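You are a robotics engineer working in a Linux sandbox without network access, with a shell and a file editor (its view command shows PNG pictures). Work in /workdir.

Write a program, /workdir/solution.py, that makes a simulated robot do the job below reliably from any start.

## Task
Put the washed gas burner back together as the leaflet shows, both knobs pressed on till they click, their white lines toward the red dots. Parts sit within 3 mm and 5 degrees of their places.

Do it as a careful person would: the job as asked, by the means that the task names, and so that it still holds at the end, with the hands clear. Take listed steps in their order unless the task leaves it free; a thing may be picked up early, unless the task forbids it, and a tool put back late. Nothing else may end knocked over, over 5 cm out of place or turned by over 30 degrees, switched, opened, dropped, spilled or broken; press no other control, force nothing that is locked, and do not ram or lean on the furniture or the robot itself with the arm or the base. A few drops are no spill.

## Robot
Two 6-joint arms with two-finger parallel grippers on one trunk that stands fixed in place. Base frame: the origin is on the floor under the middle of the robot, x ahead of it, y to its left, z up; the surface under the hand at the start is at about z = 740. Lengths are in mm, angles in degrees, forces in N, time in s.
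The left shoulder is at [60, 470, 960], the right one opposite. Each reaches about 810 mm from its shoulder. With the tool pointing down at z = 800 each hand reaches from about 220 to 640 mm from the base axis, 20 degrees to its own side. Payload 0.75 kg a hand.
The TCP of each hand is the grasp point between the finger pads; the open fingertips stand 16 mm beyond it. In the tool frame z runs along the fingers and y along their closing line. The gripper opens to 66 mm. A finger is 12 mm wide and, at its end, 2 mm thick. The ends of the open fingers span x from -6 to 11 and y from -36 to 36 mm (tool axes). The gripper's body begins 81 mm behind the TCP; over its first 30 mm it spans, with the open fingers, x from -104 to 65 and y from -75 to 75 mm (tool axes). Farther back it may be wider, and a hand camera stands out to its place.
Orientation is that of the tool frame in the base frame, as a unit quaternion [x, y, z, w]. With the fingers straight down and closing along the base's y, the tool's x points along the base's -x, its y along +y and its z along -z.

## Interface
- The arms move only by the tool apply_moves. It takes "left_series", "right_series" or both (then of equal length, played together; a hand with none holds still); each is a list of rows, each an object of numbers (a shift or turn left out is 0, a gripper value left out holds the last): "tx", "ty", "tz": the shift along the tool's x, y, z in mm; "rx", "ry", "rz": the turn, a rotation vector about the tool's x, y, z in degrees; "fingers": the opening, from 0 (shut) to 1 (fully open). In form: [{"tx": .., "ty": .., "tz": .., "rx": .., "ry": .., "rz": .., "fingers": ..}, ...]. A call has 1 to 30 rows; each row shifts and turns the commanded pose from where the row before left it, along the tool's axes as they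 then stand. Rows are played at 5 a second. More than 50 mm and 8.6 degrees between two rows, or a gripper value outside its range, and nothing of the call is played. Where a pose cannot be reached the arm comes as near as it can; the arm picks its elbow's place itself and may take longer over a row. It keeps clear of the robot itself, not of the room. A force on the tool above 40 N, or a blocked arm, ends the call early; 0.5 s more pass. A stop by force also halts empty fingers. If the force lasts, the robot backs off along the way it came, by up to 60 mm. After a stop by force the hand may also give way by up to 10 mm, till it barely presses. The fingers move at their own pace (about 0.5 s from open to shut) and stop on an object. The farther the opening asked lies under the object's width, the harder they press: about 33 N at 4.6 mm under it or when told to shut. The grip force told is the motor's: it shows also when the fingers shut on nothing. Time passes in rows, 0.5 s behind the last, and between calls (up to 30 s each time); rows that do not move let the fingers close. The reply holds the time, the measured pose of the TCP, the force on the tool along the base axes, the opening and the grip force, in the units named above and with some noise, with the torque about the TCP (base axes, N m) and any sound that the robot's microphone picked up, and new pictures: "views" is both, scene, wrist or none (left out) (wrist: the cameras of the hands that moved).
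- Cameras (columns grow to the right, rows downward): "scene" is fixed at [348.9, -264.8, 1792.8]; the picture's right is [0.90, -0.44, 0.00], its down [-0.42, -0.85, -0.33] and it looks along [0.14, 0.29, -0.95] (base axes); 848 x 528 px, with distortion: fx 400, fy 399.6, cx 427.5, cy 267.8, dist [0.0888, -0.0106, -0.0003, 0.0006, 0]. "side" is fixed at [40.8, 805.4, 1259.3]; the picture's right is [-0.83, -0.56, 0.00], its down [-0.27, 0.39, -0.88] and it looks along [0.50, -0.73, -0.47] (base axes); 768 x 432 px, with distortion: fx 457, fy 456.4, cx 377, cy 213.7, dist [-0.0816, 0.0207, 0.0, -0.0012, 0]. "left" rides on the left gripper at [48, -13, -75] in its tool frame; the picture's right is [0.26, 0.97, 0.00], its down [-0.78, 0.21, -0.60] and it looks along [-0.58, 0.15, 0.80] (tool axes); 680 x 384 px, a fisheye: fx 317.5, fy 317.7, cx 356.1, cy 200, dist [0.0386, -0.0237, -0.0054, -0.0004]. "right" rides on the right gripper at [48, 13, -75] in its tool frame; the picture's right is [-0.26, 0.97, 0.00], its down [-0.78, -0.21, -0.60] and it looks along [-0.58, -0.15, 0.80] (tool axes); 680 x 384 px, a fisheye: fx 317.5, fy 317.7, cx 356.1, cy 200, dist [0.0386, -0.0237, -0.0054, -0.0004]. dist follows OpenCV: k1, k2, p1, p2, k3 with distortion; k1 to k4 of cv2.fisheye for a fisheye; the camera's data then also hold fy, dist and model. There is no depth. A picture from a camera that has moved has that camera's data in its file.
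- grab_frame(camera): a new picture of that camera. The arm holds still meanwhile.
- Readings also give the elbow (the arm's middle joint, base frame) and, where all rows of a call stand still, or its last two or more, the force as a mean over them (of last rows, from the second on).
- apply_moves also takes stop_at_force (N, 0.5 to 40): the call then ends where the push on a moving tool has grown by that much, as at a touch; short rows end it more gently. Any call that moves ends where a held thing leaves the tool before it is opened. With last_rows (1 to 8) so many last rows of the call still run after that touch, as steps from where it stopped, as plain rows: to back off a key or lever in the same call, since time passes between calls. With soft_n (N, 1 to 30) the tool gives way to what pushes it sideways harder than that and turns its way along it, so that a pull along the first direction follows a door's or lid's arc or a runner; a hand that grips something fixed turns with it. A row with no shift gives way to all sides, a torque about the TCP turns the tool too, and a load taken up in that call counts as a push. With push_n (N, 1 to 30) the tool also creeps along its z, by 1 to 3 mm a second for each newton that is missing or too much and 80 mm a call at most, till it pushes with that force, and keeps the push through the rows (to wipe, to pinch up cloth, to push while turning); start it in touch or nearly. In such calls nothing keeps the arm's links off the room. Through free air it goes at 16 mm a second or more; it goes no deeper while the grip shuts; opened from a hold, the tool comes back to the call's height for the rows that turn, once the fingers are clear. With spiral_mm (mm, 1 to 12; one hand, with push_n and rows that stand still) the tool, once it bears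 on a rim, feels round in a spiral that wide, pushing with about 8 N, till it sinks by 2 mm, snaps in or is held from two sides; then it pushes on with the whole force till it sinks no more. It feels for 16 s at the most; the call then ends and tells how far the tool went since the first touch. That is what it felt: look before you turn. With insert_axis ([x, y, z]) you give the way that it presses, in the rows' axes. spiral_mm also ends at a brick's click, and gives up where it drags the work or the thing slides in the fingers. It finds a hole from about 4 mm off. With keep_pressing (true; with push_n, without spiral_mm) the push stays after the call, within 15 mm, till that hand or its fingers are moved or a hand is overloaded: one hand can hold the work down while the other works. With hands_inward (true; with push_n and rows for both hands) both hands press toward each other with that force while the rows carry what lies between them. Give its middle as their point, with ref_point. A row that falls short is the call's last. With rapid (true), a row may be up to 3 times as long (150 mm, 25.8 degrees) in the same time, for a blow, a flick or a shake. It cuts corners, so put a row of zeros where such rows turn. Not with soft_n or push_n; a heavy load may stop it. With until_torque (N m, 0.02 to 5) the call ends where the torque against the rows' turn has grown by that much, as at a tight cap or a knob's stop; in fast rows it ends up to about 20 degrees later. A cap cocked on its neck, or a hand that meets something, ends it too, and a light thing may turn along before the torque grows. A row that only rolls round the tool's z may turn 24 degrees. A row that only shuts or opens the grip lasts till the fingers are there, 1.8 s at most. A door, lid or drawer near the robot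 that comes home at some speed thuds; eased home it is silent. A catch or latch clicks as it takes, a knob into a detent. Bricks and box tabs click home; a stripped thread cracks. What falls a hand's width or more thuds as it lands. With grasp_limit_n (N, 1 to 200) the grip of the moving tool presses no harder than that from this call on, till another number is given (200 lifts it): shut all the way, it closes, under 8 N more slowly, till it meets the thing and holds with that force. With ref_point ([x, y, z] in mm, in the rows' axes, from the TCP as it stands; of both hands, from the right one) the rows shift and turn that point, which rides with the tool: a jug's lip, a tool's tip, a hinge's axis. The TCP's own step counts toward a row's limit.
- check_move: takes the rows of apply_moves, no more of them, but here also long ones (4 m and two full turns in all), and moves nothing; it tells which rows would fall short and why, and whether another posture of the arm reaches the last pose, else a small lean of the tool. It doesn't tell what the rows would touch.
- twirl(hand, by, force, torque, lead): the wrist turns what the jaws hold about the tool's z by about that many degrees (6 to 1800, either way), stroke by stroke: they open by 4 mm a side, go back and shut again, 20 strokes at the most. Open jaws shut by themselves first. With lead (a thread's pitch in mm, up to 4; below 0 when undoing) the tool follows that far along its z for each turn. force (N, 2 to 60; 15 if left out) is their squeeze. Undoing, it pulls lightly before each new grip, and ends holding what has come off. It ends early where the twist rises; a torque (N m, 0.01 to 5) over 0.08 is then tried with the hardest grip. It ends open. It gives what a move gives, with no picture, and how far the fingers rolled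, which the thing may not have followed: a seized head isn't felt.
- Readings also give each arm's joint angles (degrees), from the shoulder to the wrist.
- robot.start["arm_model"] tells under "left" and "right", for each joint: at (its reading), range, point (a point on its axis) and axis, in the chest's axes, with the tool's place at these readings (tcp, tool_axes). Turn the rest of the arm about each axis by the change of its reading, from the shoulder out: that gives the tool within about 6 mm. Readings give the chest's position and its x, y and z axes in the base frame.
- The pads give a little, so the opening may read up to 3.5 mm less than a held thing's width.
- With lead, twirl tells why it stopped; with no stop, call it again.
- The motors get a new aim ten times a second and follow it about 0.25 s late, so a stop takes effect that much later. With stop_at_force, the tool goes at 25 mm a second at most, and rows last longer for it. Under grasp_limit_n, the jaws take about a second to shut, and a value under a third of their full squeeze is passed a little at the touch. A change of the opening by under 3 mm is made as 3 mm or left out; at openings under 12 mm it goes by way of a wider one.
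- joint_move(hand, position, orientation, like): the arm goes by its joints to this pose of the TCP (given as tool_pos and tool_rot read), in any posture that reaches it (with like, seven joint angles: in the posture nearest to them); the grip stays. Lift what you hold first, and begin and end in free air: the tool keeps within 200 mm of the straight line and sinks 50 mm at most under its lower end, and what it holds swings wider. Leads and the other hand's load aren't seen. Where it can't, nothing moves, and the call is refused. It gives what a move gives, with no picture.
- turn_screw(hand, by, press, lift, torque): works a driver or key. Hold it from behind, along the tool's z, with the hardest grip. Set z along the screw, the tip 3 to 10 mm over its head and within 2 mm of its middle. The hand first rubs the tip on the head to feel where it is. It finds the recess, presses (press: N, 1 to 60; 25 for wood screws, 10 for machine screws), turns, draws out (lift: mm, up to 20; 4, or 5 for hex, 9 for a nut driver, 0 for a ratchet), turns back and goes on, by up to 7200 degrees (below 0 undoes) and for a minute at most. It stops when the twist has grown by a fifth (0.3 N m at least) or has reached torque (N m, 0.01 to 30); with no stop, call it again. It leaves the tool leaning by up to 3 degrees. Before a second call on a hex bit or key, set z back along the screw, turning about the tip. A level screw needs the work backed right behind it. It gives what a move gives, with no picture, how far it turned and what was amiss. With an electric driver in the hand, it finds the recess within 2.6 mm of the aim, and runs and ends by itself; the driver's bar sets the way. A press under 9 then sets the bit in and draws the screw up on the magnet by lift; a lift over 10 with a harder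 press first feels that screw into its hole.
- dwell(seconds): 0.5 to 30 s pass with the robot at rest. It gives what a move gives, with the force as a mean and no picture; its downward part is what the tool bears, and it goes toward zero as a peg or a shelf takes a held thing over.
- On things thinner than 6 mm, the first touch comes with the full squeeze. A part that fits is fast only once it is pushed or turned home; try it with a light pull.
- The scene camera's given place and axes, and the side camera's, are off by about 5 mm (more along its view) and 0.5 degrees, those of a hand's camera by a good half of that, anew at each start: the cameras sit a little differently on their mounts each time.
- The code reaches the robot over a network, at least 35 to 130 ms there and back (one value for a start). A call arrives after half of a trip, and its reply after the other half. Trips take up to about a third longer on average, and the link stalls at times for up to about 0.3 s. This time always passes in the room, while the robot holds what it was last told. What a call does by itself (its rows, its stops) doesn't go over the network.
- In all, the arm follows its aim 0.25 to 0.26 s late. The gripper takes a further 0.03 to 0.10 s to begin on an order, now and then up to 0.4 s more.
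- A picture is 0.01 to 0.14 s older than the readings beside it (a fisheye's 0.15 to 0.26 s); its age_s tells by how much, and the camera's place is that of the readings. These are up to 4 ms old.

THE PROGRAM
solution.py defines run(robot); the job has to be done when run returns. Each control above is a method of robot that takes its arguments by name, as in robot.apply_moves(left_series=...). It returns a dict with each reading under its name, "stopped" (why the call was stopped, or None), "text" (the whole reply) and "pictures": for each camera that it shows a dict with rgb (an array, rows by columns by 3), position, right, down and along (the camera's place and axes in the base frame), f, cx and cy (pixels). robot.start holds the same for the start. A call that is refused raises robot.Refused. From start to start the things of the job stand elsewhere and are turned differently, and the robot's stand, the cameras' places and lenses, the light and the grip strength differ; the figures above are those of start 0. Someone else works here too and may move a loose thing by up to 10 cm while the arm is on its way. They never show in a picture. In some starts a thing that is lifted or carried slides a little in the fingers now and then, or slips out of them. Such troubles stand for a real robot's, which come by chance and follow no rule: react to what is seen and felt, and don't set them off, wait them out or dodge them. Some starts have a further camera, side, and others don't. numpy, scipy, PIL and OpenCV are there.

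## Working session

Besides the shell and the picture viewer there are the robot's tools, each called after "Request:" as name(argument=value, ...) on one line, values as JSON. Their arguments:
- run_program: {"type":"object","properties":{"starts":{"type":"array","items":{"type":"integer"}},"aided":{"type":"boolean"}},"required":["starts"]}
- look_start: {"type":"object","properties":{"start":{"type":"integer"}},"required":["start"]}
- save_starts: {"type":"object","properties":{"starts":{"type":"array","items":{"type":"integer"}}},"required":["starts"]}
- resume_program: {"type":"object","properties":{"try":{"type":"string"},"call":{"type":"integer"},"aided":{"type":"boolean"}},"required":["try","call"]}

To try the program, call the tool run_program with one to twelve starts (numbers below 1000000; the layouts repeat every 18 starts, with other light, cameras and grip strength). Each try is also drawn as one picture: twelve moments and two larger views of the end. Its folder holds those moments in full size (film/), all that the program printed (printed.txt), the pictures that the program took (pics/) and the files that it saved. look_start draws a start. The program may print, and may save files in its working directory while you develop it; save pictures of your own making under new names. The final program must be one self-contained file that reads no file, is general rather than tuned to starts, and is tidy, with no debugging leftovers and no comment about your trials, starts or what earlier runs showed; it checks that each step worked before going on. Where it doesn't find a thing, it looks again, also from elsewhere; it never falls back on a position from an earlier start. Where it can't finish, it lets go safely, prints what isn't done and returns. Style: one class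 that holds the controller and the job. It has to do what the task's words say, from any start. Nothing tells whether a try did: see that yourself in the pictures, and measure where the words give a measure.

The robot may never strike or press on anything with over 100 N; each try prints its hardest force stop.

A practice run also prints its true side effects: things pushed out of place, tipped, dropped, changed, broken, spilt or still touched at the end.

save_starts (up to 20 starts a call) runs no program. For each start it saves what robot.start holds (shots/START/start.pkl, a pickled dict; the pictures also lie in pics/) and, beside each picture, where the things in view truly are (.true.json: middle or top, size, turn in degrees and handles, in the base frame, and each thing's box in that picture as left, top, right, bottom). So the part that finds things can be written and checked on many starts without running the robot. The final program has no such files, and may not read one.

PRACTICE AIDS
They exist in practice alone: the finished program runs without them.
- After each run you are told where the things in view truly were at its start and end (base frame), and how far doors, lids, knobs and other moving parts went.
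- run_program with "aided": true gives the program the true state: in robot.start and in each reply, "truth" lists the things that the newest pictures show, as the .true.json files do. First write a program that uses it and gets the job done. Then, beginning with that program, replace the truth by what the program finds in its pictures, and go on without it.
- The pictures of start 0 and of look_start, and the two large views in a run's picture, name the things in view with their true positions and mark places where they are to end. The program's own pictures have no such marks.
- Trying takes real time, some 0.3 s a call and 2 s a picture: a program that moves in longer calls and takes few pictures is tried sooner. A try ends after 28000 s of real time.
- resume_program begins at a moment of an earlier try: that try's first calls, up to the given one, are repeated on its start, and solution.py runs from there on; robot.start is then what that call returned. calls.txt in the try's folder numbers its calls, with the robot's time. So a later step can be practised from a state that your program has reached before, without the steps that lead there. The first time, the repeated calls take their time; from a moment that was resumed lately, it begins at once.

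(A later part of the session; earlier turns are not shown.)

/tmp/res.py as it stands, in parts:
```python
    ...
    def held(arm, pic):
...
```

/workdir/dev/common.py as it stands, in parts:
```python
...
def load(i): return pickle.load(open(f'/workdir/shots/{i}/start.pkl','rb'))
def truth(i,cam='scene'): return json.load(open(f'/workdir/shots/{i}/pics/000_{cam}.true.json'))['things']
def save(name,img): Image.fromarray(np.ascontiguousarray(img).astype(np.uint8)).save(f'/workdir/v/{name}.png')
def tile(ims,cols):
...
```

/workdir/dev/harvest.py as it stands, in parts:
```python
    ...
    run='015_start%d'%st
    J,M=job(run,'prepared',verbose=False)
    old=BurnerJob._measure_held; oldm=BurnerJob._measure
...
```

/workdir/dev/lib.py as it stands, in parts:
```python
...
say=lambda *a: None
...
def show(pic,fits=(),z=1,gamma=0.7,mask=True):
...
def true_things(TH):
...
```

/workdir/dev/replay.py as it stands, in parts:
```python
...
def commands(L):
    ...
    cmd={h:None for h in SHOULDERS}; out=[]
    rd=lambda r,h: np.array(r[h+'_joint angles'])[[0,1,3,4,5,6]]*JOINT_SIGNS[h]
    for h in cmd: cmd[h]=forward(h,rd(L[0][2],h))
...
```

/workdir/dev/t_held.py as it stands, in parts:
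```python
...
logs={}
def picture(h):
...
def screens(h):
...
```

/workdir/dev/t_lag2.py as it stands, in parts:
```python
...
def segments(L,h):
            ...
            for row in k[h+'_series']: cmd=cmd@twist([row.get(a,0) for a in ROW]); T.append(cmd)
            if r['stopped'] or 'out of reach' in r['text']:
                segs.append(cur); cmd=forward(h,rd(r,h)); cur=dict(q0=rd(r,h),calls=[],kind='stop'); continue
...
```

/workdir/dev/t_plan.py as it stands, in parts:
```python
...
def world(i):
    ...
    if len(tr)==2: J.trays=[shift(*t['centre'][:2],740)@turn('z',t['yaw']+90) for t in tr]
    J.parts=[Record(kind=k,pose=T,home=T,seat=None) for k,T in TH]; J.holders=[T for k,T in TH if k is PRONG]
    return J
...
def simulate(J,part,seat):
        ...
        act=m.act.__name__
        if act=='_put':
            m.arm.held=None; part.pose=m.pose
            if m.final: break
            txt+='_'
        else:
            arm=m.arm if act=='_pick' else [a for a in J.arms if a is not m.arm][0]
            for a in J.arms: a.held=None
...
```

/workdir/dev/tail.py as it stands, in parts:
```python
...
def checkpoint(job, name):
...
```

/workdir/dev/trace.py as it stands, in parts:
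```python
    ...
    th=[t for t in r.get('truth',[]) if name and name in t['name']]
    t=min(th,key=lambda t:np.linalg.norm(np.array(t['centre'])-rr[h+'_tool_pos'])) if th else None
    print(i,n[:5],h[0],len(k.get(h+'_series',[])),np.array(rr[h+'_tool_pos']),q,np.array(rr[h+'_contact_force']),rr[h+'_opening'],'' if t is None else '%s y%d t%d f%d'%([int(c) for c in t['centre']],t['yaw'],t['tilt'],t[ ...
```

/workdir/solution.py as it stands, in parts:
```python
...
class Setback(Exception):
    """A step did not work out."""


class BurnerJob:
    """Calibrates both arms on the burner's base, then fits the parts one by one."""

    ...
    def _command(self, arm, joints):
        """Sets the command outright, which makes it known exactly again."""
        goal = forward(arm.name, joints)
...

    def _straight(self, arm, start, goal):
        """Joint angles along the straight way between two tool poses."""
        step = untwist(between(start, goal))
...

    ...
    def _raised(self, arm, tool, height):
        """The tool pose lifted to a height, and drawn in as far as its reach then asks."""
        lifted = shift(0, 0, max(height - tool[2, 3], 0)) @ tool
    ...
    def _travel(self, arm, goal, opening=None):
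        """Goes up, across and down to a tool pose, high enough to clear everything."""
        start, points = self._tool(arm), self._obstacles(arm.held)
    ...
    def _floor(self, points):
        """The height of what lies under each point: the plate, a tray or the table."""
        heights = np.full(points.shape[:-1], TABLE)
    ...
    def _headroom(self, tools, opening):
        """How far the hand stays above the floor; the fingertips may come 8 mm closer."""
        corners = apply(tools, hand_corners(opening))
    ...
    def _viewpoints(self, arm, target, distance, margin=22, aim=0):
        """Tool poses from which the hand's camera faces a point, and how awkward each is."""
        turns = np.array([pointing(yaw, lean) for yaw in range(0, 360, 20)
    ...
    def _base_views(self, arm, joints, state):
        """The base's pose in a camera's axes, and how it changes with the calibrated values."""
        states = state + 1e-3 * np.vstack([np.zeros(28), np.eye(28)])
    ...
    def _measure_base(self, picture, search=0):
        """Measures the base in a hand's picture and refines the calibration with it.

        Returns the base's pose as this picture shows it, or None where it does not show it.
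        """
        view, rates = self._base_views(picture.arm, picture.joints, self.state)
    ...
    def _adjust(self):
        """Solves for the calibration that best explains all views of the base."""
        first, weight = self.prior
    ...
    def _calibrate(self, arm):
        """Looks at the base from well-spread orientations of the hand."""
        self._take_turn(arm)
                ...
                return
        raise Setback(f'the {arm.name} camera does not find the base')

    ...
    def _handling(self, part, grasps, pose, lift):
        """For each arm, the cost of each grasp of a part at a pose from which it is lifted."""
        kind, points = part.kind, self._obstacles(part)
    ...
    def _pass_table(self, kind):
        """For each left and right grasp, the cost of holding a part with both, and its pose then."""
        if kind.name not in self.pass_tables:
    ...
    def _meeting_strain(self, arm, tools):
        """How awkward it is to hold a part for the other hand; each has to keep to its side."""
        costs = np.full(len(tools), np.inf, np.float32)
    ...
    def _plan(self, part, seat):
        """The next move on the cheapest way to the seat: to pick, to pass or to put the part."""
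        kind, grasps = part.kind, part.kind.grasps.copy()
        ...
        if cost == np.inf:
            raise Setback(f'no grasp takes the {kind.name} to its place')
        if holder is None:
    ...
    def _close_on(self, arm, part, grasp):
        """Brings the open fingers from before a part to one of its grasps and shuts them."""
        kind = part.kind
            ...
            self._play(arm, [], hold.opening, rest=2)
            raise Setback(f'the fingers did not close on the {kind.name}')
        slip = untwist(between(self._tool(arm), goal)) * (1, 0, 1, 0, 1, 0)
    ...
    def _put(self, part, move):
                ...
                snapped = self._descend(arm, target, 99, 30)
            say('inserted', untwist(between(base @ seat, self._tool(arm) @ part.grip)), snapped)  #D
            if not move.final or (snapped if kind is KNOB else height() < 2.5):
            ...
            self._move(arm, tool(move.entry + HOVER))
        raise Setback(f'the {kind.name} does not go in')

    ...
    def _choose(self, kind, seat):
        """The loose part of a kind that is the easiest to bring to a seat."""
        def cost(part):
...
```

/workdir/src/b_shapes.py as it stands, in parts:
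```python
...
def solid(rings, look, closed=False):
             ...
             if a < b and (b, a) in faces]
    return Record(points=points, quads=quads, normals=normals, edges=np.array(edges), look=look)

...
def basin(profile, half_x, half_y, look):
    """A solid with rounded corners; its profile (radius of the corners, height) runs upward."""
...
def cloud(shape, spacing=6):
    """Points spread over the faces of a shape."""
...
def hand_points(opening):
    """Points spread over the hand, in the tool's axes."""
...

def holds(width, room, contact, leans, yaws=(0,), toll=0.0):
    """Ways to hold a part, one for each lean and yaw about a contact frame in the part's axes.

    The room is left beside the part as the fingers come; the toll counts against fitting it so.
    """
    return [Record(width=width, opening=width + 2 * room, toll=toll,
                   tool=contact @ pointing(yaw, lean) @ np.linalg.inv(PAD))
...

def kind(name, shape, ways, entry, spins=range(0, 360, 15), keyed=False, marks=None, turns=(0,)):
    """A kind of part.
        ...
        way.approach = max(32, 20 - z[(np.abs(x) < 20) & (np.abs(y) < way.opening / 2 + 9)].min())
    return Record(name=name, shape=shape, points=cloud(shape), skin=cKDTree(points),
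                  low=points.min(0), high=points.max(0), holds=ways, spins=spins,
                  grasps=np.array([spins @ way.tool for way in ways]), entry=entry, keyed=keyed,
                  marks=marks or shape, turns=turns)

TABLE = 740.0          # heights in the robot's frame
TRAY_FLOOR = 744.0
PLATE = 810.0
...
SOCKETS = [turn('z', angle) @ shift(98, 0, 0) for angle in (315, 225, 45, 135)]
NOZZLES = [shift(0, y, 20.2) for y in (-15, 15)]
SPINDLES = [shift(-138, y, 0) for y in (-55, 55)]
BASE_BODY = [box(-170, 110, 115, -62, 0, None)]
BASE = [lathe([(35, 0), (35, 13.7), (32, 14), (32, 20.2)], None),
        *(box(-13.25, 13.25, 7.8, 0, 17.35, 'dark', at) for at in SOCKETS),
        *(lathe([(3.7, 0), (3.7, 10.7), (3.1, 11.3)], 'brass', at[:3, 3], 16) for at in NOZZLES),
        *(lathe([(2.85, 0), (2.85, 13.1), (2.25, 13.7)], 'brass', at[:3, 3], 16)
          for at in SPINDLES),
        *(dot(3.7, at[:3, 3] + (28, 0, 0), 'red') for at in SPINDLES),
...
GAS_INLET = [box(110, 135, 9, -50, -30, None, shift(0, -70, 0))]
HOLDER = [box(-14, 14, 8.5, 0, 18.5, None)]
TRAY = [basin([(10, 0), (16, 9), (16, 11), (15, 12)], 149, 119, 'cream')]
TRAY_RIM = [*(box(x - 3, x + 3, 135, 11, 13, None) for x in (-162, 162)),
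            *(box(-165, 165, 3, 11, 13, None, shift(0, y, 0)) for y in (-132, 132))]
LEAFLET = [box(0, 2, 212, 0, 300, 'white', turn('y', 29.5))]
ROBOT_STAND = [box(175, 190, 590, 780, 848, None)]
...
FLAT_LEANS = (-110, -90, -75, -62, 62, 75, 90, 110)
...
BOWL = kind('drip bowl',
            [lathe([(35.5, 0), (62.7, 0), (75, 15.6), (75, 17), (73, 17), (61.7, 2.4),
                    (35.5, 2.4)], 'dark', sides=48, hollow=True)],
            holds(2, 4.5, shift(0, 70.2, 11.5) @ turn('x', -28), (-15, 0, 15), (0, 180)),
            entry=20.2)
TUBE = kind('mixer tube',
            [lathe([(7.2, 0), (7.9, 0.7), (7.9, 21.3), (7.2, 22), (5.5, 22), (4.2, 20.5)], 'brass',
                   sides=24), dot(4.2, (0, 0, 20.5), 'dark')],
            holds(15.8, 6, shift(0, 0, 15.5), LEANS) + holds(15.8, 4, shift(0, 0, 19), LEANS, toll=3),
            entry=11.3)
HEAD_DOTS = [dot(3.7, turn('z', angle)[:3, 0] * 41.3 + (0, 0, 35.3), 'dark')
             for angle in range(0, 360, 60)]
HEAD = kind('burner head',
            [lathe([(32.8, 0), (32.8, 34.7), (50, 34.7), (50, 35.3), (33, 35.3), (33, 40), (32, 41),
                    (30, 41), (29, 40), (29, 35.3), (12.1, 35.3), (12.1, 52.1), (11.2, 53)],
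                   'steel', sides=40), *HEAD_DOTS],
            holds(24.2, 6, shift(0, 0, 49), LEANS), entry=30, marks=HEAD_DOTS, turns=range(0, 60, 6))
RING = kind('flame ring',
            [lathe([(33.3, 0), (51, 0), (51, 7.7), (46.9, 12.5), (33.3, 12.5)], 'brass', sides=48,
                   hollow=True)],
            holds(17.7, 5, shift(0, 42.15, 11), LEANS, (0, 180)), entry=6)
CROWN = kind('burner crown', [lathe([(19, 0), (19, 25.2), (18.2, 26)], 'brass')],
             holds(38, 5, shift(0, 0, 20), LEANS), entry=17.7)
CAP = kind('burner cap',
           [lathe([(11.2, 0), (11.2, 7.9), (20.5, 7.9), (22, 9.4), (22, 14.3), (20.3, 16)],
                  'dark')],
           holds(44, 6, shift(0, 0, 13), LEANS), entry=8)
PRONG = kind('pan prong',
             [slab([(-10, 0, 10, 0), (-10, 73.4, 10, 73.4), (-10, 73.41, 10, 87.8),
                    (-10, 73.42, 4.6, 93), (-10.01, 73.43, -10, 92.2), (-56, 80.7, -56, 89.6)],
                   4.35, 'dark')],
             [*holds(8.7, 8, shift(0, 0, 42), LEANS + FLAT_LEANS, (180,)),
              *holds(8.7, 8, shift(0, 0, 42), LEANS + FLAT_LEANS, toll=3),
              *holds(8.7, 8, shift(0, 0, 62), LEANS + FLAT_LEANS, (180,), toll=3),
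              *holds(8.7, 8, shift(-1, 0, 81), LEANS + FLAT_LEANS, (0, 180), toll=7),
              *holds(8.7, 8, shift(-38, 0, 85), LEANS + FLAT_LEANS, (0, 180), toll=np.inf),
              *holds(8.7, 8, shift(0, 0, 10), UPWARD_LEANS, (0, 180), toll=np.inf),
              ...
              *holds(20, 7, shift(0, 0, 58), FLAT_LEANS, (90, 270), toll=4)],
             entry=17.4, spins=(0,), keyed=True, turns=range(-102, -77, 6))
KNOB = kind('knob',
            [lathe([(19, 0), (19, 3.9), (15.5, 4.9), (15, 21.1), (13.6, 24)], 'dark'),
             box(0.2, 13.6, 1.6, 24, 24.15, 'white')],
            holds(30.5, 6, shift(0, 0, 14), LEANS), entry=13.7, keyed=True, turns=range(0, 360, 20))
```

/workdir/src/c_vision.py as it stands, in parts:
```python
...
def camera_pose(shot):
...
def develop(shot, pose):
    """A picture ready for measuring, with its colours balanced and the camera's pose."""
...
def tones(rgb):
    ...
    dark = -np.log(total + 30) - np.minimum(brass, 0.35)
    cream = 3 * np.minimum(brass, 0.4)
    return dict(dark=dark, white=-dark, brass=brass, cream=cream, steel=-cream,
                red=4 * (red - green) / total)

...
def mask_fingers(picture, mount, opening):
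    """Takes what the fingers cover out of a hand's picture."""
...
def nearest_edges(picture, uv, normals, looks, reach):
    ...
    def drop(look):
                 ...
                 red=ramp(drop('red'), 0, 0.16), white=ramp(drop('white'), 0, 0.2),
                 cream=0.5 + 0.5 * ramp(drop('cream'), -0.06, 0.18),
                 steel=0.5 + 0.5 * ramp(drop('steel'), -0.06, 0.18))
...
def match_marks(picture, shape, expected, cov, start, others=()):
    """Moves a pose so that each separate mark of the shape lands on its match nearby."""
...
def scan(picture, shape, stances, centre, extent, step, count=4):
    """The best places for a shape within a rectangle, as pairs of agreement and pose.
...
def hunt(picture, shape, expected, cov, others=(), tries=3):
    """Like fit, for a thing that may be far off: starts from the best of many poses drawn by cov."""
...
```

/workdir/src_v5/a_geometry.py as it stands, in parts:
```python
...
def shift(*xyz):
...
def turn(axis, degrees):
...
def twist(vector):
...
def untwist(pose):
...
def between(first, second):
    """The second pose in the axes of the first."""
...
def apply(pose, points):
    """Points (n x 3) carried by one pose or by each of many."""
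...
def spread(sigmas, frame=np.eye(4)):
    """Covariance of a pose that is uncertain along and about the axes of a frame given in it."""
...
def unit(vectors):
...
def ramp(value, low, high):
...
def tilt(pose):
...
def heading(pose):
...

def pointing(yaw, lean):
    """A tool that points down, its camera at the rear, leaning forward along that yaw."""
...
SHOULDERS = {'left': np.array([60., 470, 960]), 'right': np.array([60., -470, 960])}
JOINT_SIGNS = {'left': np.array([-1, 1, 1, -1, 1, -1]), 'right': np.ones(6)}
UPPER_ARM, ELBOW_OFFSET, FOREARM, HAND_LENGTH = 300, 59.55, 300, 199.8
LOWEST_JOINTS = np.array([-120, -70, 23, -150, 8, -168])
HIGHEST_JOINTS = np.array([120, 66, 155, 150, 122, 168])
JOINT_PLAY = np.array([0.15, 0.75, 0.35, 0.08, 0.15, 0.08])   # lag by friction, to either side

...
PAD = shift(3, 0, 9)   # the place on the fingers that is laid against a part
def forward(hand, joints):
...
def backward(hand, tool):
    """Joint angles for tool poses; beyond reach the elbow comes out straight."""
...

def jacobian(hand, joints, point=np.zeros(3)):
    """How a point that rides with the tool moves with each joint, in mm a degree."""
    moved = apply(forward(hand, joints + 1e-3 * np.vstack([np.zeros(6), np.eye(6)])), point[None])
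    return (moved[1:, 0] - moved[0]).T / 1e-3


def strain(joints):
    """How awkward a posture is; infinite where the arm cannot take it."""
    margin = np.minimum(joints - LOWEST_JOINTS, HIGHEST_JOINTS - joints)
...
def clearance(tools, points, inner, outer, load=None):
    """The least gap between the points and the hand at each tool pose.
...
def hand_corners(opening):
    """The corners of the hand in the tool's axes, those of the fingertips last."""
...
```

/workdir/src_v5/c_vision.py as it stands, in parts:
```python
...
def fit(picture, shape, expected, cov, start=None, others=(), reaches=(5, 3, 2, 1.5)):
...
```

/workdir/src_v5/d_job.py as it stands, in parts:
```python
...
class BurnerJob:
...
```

View /workdir/v/f.png

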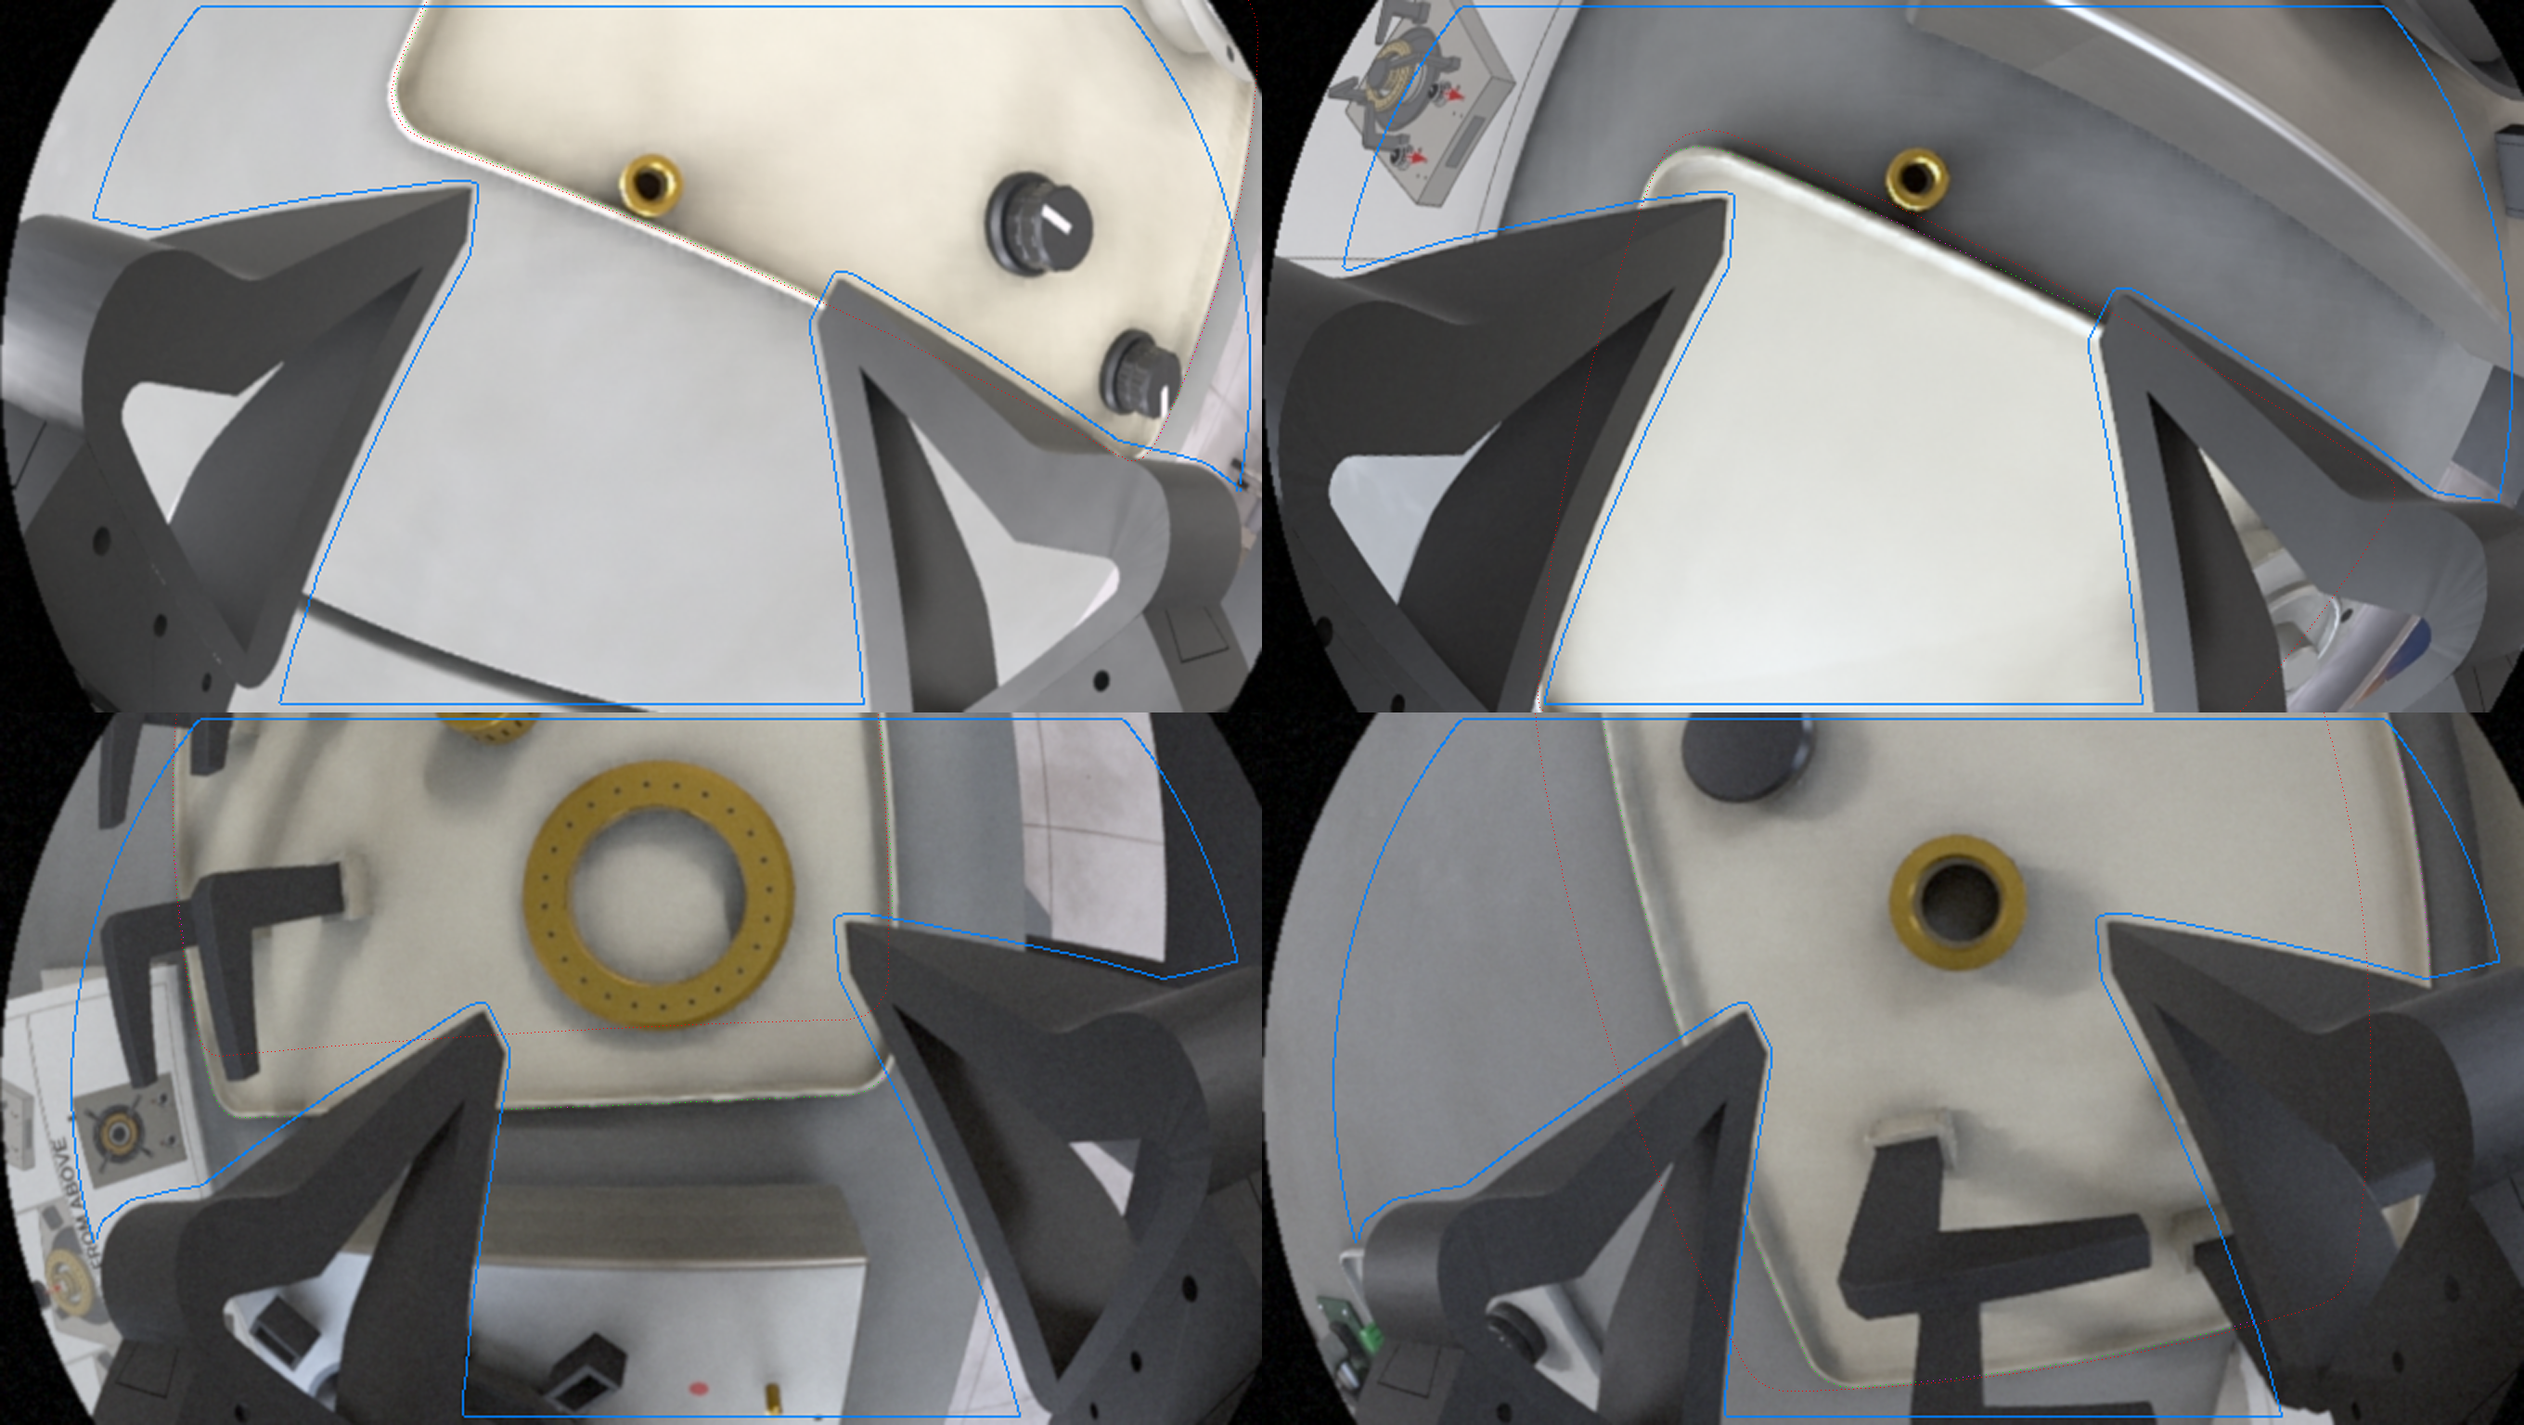

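```bash
cd /workdir; python - <<'E'
p='/workdir/src/c_vision.py'; s=open(p).read()
s=s.replace("""    cream = 3 * np.minimum(brass, 0.4)
    return dict(dark=dark, white=-dark, brass=brass, cream=cream, steel=-cream,
                red=4 * (red - green) / total)""","""    steel = -3 * np.minimum(brass, 0.4)
    return dict(dark=dark, white=-dark, brass=brass, steel=steel, cream=-0.7 * steel - 0.7 * dark,
                red=4 * (red - green) / total)""")
s=s.replace("cream=0.5 + 0.5 * ramp(drop('cream'), -0.06, 0.18),","cream=0.1 + 0.9 * ramp(drop('cream') + drop('white'), -0.05, 0.15),")
open(p,'w').write(s)
E
dev/x <<'E'
from t_held import *
ims=[]; last=None
for h in H:
    if h['held'] or h['st']==2: continue
    d=np.linalg.norm(h['cam'][:3,3]-h['pose'][:3,3])
    if d<150 or h['pose'][2,3]>780: continue
    if last is not None and last['st']==h['st'] and h['n']-last['n']<5: continue
    last=h
    p=picture(h); k=int(np.argmin([np.linalg.norm((t-h['pose'])[:2,3]) for t in h['trays']])); t=h['trays'][k]
    L=logs[h['st']]; tr=[u for u in L[0][2]['truth'] if 'tray' in u['name']]; tr=min(tr,key=lambda u:np.linalg.norm(u['centre'][:2]-t[:2,3]))
    tb=shift(*h['tbase']['centre'][:2],PLATE)@turn('z',h['tbase']['yaw']+90)@shift(19,0,0)
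    T=shift((h['base']-tb)[:3,3])@shift(*tr['centre'][:2],740)@turn('z',tr['yaw']+90)
    t0=time.time()
    r=hunt(p,TRAY,t,spread([12,12,0.3,0.1,0.1,1.5]),screens(h))
    print(h['st'],h['n'],h['kind'],'%.2f'%r.quality,r.count,'before',untwist(between(T,t))[[0,1,5]],'after',untwist(between(T,r.pose))[[0,1,5]],'sd',np.sqrt(np.diag(r.cov))[[0,1,5]],'%.1fs'%(time.time()-t0))
    if (h['st'],h['n']) in ((9,106),(0,109)):
        im=show(p,[r],z=3); ims.append(im[:700,500:1700])
save('f',tile(ims[:4],2))
for i in range(18):
    s=load(i)['pictures']['scene']; p=develop(s,camera_pose(s)); B,TH=true_things(truth(i))
    class R: start=load(i)
    J=BurnerJob(R); J.state[24:]=*B[:3,3],heading(B); J._find_fixtures(p)
    tr=[t for t in truth(i) if 'tray' in t['name']]
    print(i,[min((t[:2,3]-u['centre'][:2] for u in tr),key=np.linalg.norm).round() for t in J.trays] if tr else None)
E
```

```text
0 48 BOWL 0.97 231 before [ 3.69 -0.62 -0.86] after [ 4.5   0.92 -0.99] sd [0.17 0.15 0.1 ] 0.2s
0 79 TUBE 1.00 165 before [ 3.62 -0.68 -0.86] after [ 4.8   0.99 -0.96] sd [0.34 0.19 0.1 ] 0.2s
0 109 TUBE 0.95 132 before [ 3.54 -0.68 -0.86] after [ 4.72  1.34 -0.94] sd [0.28 0.23 0.1 ] 0.2s
0 136 HEAD 0.84 232 before [ 3.41 -0.61 -0.86] after [ 6.3   3.81 -0.58] sd [0.21 0.14 0.07] 0.2s
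0 174 RING 0.98 154 before [-4.81  1.58 -0.92] after [-2.85  0.46 -0.83] sd [0.22 0.19 0.1 ] 0.2s
0 205 CROWN 0.99 172 before [-5.09  1.45 -0.92] after [-4.07  0.34 -0.86] sd [0.29 0.15 0.1 ] 0.2s
0 235 CAP 1.00 177 before [-5.09  1.45 -0.92] after [-2.61  0.85 -0.89] sd [0.14 0.19 0.08] 0.2s
0 264 PRONG 0.92 159 before [-5.02  1.52 -0.92] after [-3.65  1.17 -0.98] sd [0.39 0.3  0.14] 0.2s
0 285 PRONG 0.86 152 before [-5.09  1.52 -0.92] after [-3.62  2.   -1.25] sd [0.64 0.34 0.19] 0.2s
0 321 PRONG 0.92 144 before [-5.1   1.52 -0.92] after [-5.85  1.15 -1.14] sd [0.35 0.34 0.15] 0.2s
5 53 BOWL 0.98 196 before [ 3.93  1.97 -0.43] after [ 1.24  1.17 -0.47] sd [0.27 0.16 0.08] 0.2s
7 46 BOWL 1.00 156 before [-5.35 -2.73  0.33] after [-1.68  0.6   0.33] sd [0.26 0.24 0.09] 0.2s
7 75 TUBE 0.99 159 before [-5.33 -2.74  0.33] after [-1.53 -0.21  0.4 ] sd [0.36 0.32 0.08] 0.2s
7 101 TUBE 0.98 164 before [-5.4  -2.71  0.33] after [-1.05 -0.03  0.4 ] sd [0.57 0.28 0.06] 0.2s
7 128 HEAD 0.95 245 before [-5.38 -2.72  0.33] after [-1.39  0.35  0.33] sd [0.17 0.14 0.07] 0.2s
7 170 RING 0.99 196 before [ 5.15 -3.18  0.1 ] after [2.79 1.18 0.19] sd [0.29 0.23 0.06] 0.2s
9 50 BOWL 0.97 203 before [ 0.59 -5.38  0.33] after [ 1.32 -0.71  0.39] sd [0.27 0.15 0.07] 0.2s
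9 80 TUBE 0.88 177 before [ 0.5  -5.34  0.33] after [ 0.81 -0.06  0.5 ] sd [0.62 0.29 0.07] 0.2s
9 106 TUBE 0.70 92 before [ 0.53 -5.42  0.33] after [ 3.12  1.24 -0.56] sd [0.47 0.35 0.15] 0.2s
12 46 BOWL 0.99 173 before [ 0.23 -0.74 -0.42] after [ 1.75  0.69 -0.59] sd [0.22 0.21 0.08] 0.2s
12 75 TUBE 0.85 95 before [ 0.04 -0.63 -0.42] after [ 1.37  2.05 -0.28] sd [0.51 0.45 0.18] 0.2s
12 101 TUBE 0.78 192 before [ 0.05 -0.64 -0.42] after [ 3.94 -2.64 -0.49] sd [0.32 0.44 0.07] 0.1s
12 128 HEAD 0.86 183 before [ 0.07 -0.67 -0.42] after [ 1.62  2.17 -0.38] sd [0.2  0.2  0.08] 0.2s
12 165 RING 0.97 167 before [  2.67 -31.2   -0.86] after [ 0.55  0.12 -0.3 ] sd [0.21 0.21 0.09] 0.2s
12 215 CROWN 0.99 184 before [  2.44 -31.02  -0.86] after [ 0.87  0.24 -0.52] sd [0.36 0.16 0.08] 0.2s
12 245 CAP 0.97 174 before [  2.11 -31.16  -0.86] after [ 1.06 -0.   -0.41] sd [0.55 0.17 0.07] 0.2s
12 270 PRONG 0.97 151 before [  2.08 -31.14  -0.86] after [ 2.11  1.15 -0.46] sd [0.56 0.24 0.16] 0.2s
12 299 PRONG 0.88 166 before [  2.02 -31.06  -0.86] after [ 1.52  2.11 -0.38] sd [0.38 0.27 0.14] 0.2s
12 332 PRONG 0.92 147 before [  2.02 -31.06  -0.86] after [-0.6   0.03 -0.09] sd [0.37 0.33 0.15] 0.2s
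12 381 PRONG 0.92 181 before [  2.06 -31.1   -0.86] after [-6.64 -2.33 -1.3 ] sd [0.27 0.36 0.11] 0.2s
0 [array([ 1., 15.]), array([-2., 11.])]
1 [array([ 1., -3.]), array([ 1., -2.])]
2 None
3 [array([4., 6.]), array([4., 4.])]
4 [array([ -0., -10.]), array([ -4., -11.])]
5 [array([16., 13.]), array([13.,  9.])]
6 [array([-2.,  2.]), array([  17., -578.])]
7 [array([ 3., -9.]), array([  5., -12.])]
8 [array([-20.,   1.]), array([-17.,   4.])]
9 [array([  0., -16.]), array([  2., -15.])]
10 [array([6., 6.]), array([10.,  0.])]
11 [array([7., 5.]), array([5., 1.])]
12 [array([-4.,  3.]), array([-8., -6.])]
13 [array([ 6., -4.]), array([-0., -8.])]
14 [array([8., 5.]), array([15.,  0.])]
15 [array([1., 4.]), array([-3.,  2.])]
16 [array([11., -2.]), array([ 6., -3.])]
17 [array([ 4., -5.]), array([-1., -8.])]
```

View /workdir/v/f.png

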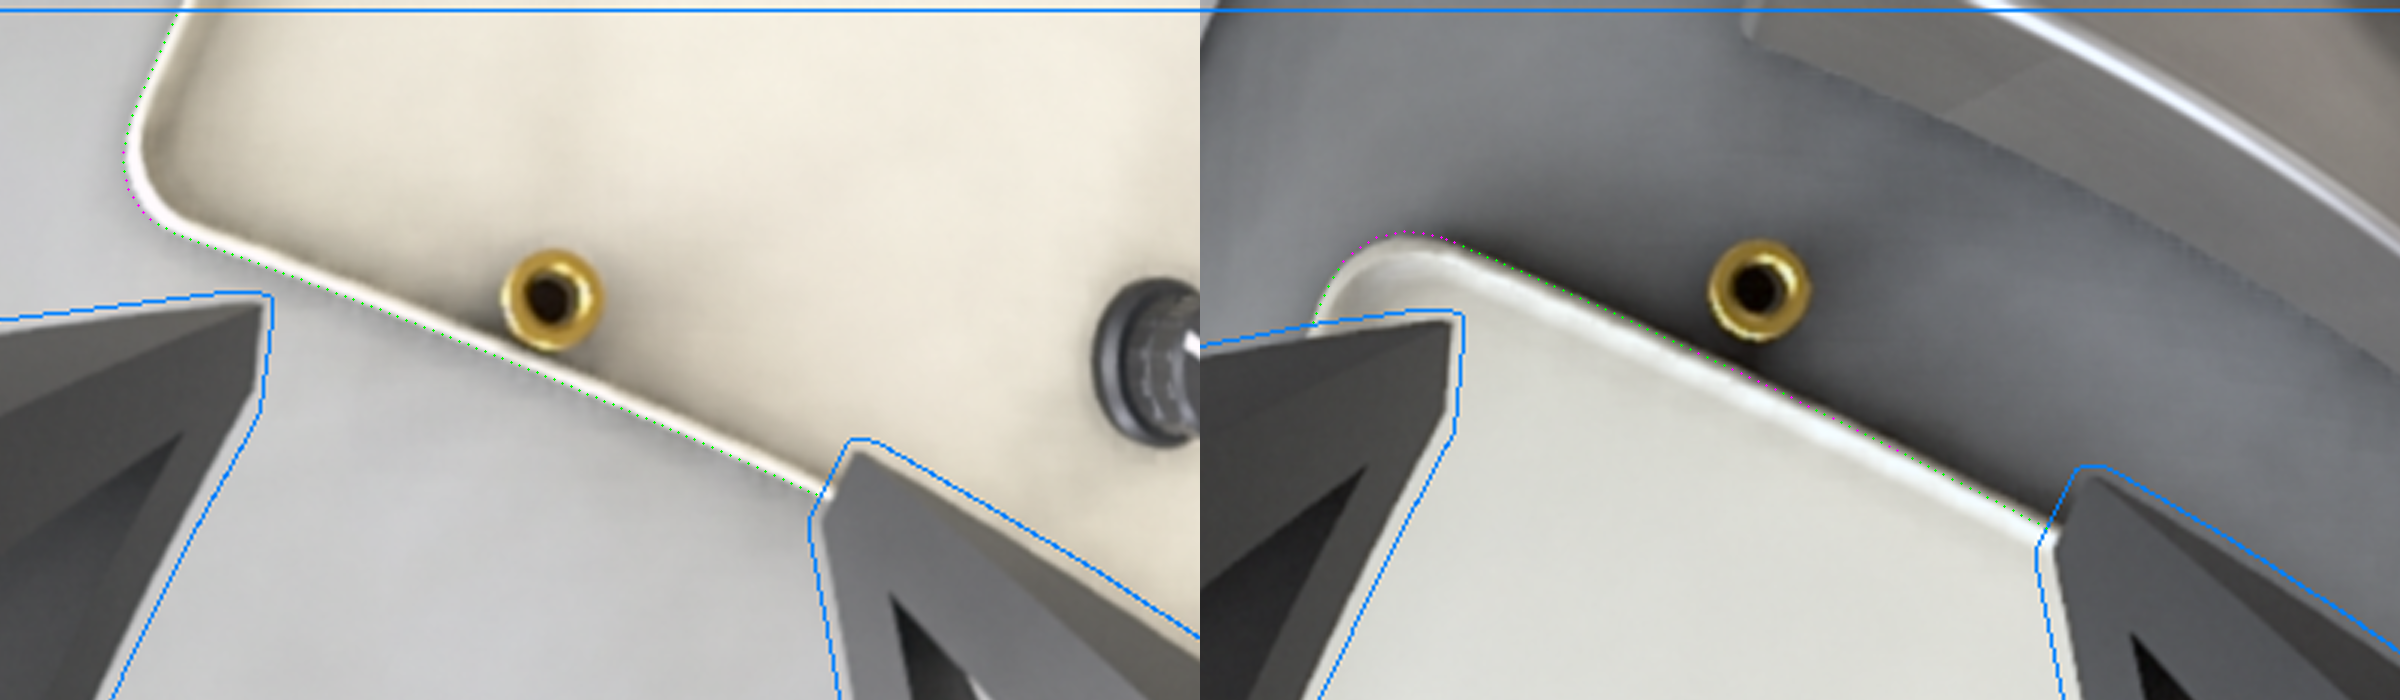

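```bash
cd /workdir; python - <<'E'
p='/workdir/src/b_shapes.py'; s=open(p).read()
s=s.replace("TRAY = [basin([(10, 0), (16, 9), (16, 11), (15, 12)], 149, 119, 'cream')]","TRAY = [basin([(12, 0), (18, 9), (18, 11), (17, 12)], 147, 117, 'cream')]")
old=s[s.index("def kind("):s.index("TABLE = ")]
new='''def kind(name, shape, ways, entry, falls, spins=range(0, 360, 15), marks=None, turns=None):
    """A kind of part.

    Its grasps are tool poses in its axes: a row for each way to hold it, a column for each spin
    about its axis. The entry is how far above its seat it can first touch, and the falls are the
    angles by which it can lie tipped over. The marks are what is scanned for, at each of the turns.
    """
    points, spins = cloud(shape, 4), turn('z', np.array(spins))
    for way in ways:
        x, y, z = (apply(np.linalg.inv(way.tool), points) - PAD[:3, 3]).T
        way.approach = max(32, 20 - z[(np.abs(x) < 20) & (np.abs(y) < way.opening / 2 + 9)].min())
    upright = turn('z', np.array(turns or [0]))
    fallen = [turn('z', angle) @ turn('x', fall) for fall in falls
              for angle in (range(0, 360, 15) if fall != 180 else [0])]
    fallen = [shift(0, 0, -apply(pose, points)[:, 2].min()) @ pose for pose in fallen]
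    return Record(name=name, shape=shape, points=cloud(shape), skin=cKDTree(points),
                  low=points.min(0), high=points.max(0), holds=ways, spins=spins,
                  grasps=np.array([spins @ way.tool for way in ways]), entry=entry,
                  marks=marks or shape, upright=upright, fallen=np.array(fallen))


'''
s=s.replace(old,new)
s=s.replace("            entry=20.2)","            entry=20.2, falls=[180])")
s=s.replace("            entry=11.3)","            entry=11.3, falls=[90])")
s=s.replace("LEANS), entry=30, marks=HEAD_DOTS, turns=range(0, 60, 6))","LEANS), entry=30, falls=[63.6, 155.5, 180],\n            marks=HEAD_DOTS, turns=range(0, 60, 6))")
s=s.replace("(0, 180)), entry=6)","(0, 180)), entry=6, falls=[180])")
s=s.replace("LEANS), entry=17.7)","LEANS), entry=17.7, falls=[90])")
s=s.replace("LEANS), entry=8)","LEANS), entry=8, falls=[40, 180])")
s=s.replace("entry=17.4, spins=(0,), keyed=True, turns=range(-102, -77, 6))","entry=17.4, falls=[90, -90], spins=[0], turns=range(-102, -77, 6))")
s=s.replace("LEANS), entry=13.7, keyed=True, turns=range(0, 360, 20))","LEANS), entry=13.7, falls=[103, 180],\n            turns=range(0, 360, 20))\nKEYED = (PRONG, KNOB)   # these have to sit at one heading")
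s=s.replace('''    return Record(name=name, shape=shape, points=cloud''','''    return Kind(name=name, shape=shape, points=cloud''').replace('''                  low=points.min(0), high=points.max(0), holds=ways, spins=spins,
                  grasps=np.array([spins @ way.tool for way in ways]), entry=entry,
                  marks''','''                  low=points.min(0), high=points.max(0), holds=ways, spins=spins,
                  grasps=np.array([spins @ way.tool for way in ways]), entry=entry,
                  marks''').replace("return Kind(","return Record(")
open(p,'w').write(s)
E
cat > src/d_job.py <<'E'
# -------------------------------------------------------------------------------------------- job

ROW = ('tx', 'ty', 'tz', 'rx', 'ry', 'rz')
FULL_OPENING = 66.0
DOWN = np.array([0, 0, -1.0])
STRIDE = 3.0           # one step of a slow approach
DITHER = np.array([0, 0, 0, 0, 0, 1.0])   # a brief roll makes the robot heed a very small step
HOVER = 14             # the gap under a part at the last look before it goes in
REGRASP = 4.0          # what one more grasp costs in a plan
MEETING = shift(380, 0, 1070)   # where a part goes from hand to hand
STANDOFF = 80          # how far from their grasps the hands start and end that
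SIDES = {'left': 1, 'right': -1}
PARKED = {'left': shift(290, 620, 1010) @ pointing(30, 0),
          'right': shift(290, -620, 1010) @ pointing(-30, 0)}

# What is calibrated: for each arm six joint offsets and the twist of its camera, then the base.
ARM_SIGMAS = [1, 1, 1, 3, 3, 3, 2.5, 2.5, 4, 0.35, 0.35, 0.35]
BASE_SIGMAS = [25, 25, 0.7, 5]
VIEW_SIGMAS = [0.3, 0.3, 0.3, 0.08, 0.08, 0.08]   # what is left unexplained in each picture

BODY_POINTS = cloud(BASE_BODY + GAS_INLET, 10)
BASE_POINTS = np.vstack([cloud(BASE, 5), BODY_POINTS[BODY_POINTS[:, 2] > -45]])
RIM_POINTS, HOLDER_POINTS = cloud(TRAY_RIM, 4), cloud(HOLDER)
LEAFLET_POINTS, STAND_POINTS = cloud(LEAFLET, 20), cloud(ROBOT_STAND, 20)

# The leaflet's order: each kind of part with its seat in the base's axes.
STEPS = [(BOWL, np.eye(4)), *((TUBE, at) for at in NOZZLES), (HEAD, shift(0, 0, 12)),
         (RING, shift(0, 0, 47.3)), (CROWN, shift(0, 0, 47.3)), (CAP, shift(0, 0, 66)),
         *((PRONG, at) for at in SOCKETS), *((KNOB, at) for at in SPINDLES)]

# Each kind, how many there are, and the tray (left or right) about which they are sought first.
STOCK = [(BOWL, 1, 0), (HEAD, 1, 0), (TUBE, 2, 0), (KNOB, 2, 0),
         (RING, 1, 1), (PRONG, 4, 1), (CROWN, 1, 1), (CAP, 1, 1)]


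class Setback(Exception):
    """A step did not work out."""


class BurnerJob:
    """Calibrates both arms on the burner's base, then fits the parts one by one."""

    def __init__(self, robot):
        self.robot = robot
        self.arms = [self._new_arm(name, first) for name, first in (('left', 0), ('right', 12))]
        self.state = np.r_[np.zeros(24), 500, 0, PLATE, 0]
        self.cov = np.diag(np.array(2 * ARM_SIGMAS + BASE_SIGMAS, float) ** 2)
        self.prior, self.views = None, []
        self.scene_fix = np.eye(4)
        self.trays, self.leaflet = [], None
        self.parts, self.pass_tables = [], {}
        self.clicked = False

    def _new_arm(self, name, first):
        start = self.robot.start
        arm = Record(name=name, joint_slots=np.s_[first:first + 6],
                     camera_slots=np.s_[first + 6:first + 12], middle=np.zeros(6), held=None,
                     adrift=False)
        self._read(arm, start)
        arm.command = arm.joints
        arm.mount = between(forward(name, arm.joints), camera_pose(start['pictures'][name]))
        return arm

    # ---------------------------------------------------------------------------------- the robot

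    @staticmethod
    def _read(arm, reply):
        """Takes over the readings; the joint angles are sharpened by the tool's finer one."""
        arm.angles = list(reply[arm.name + '_joint angles'])
        joints = np.delete(arm.angles, 2) * JOINT_SIGNS[arm.name]
        rates = jacobian(arm.name, joints)[:3]
        miss = reply[arm.name + '_tool_pos'] - forward(arm.name, joints)[:3, 3]
        arm.joints = joints + rates.T @ np.linalg.solve(rates @ rates.T + 6 * np.eye(3), miss)
        arm.opening = reply[arm.name + '_opening']
        arm.push = reply[arm.name + '_contact_force'][2]

    def _tool(self, arm, joints=None):
        joints = arm.joints if joints is None else joints
        return forward(arm.name, joints + self.state[arm.joint_slots])

    def _joints(self, arm, tool):
        return backward(arm.name, tool) - self.state[arm.joint_slots]

    def _mount(self, arm):
        return arm.mount @ twist(self.state[arm.camera_slots])

    def _miss(self, arm, goal, point):
        """How far a point that rides with the tool is from where the tool's goal puts it."""
        return (goal - self._tool(arm))[:3] @ np.r_[point, 1]

    def _play(self, arm, commands, opening=None, rest=1):
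        """Sends the arm through these joint commands and minds what it holds."""
        chain = [arm.command]
        for command in commands:
            step = untwist(between(*forward(arm.name, np.array([chain[-1], command]))))
            pieces = int(max(np.linalg.norm(step[:3]) / 46, np.linalg.norm(step[3:]) / 8)) + 1
            chain += list(np.linspace(chain[-1], command, pieces + 1)[1:])
        poses = forward(arm.name, np.array(chain + [chain[-1]] * rest))
        rows = [dict(zip(ROW, step)) for step in untwist(between(poses[:-1], poses[1:])).tolist()]
        if opening is not None:
            rows[len(commands) // 3]['fingers'] = float(np.clip(opening / FULL_OPENING, 0, 1))
        for first in range(0, len(rows), 30):
            try:
                reply = self.robot.apply_moves(**{arm.name + '_series': rows[first:first + 30]})
            except self.robot.Refused as refusal:
                arm.command, arm.adrift = arm.joints, True
                raise Setback(f'a move of the {arm.name} arm was refused ({refusal})') from None
            self._read(arm, reply)
            self.clicked |= 'snap' in reply['text']
            halted = reply['stopped'] or 'out of reach' in reply['text']
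            arm.command, arm.adrift = arm.joints if halted else chain[-1], arm.adrift or halted
            self._mind_load(arm, reply)
            if halted:
                short = untwist(between(forward(arm.name, arm.joints), poses[-1]))
                if reply['stopped'] or (np.abs(short) > (25, 25, 25, 6, 6, 6)).any():
                    raise Setback(f'the {arm.name} arm was halted ({reply["stopped"] or "reach"})')
                break

    def _mind_load(self, arm, reply):
        part = arm.held
        if part:
            part.pose = self._tool(arm) @ part.grip
            if arm.opening < 0.4 * part.hold.width or 'left the tool' in (reply['stopped'] or ''):
                arm.held, part.dropped = None, True
                part.pose = self._grounded(part.kind, part.pose)
                raise Setback(f'the {part.kind.name} slipped out of the hand')

    @staticmethod
    def _learn(arm, moved):
        """Notes by how much each joint's command leads it when its friction pulls neither way."""
        lag = arm.command - arm.joints
        stuck = np.clip(arm.middle, lag - JOINT_PLAY, lag + JOINT_PLAY)
        arm.middle = np.where(np.abs(moved) > 0.08, lag - np.sign(moved) * JOINT_PLAY, stuck)

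    def _follow(self, arm, path, opening=None):
        """Moves along a path of joint angles, each command led ahead by the joint's friction."""
        path = np.vstack([arm.joints, path])
        steps = untwist(between(*(forward(arm.name, ends) for ends in (path[:-1], path[1:]))))
        length = np.r_[0, np.cumsum(np.maximum(np.linalg.norm(steps[:, :3], axis=1) / 36,
                                               np.linalg.norm(steps[:, 3:], axis=1) / 7) + 1e-9)]
        eased = 1 - np.cos(np.linspace(0, np.pi, int(1.57 * length[-1] + 0.8) + 2))
        path = np.array([np.interp(eased / 2 * length[-1], length, q) for q in path.T]).T
        lag, way, turned_at, commands = arm.command - arm.joints, np.zeros(6), path[0], []
        for k in range(1, len(path)):
            ahead = path[min(k + 2, len(path) - 1)] - path[k - 1]
            turning = (np.abs(ahead) > 0.025) & (np.sign(ahead) != way)
            turned_at = np.where(turning, path[k - 1], turned_at)
            way = np.where(turning, np.sign(ahead), way)
            lag = np.where(turning, arm.middle + way * JOINT_PLAY, lag)
            commands += [path[0] + lag, path[1] + lag] if k == 1 else [path[k] + lag]
        self._play(arm, commands, opening)
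        say('   move', arm.name, len(commands), 'miss', (self._tool(arm) - self._tool(arm, path[-1]))[:3, 3], 'dq', arm.joints - path[-1], 'mid', arm.middle)  #D
        if arm.adrift:
            self._command(arm, commands[-1])
        else:
            moved = arm.joints - turned_at
            self._learn(arm, moved * (moved * way > 0))

    def _command(self, arm, joints):
        """Sets the command outright, which makes it known exactly again."""
        goal = forward(arm.name, joints)
        spin = Rotation.from_matrix(goal[:3, :3]).as_quat()
        try:
            reply = self.robot.joint_move(hand=arm.name, position=goal[:3, 3].tolist(),
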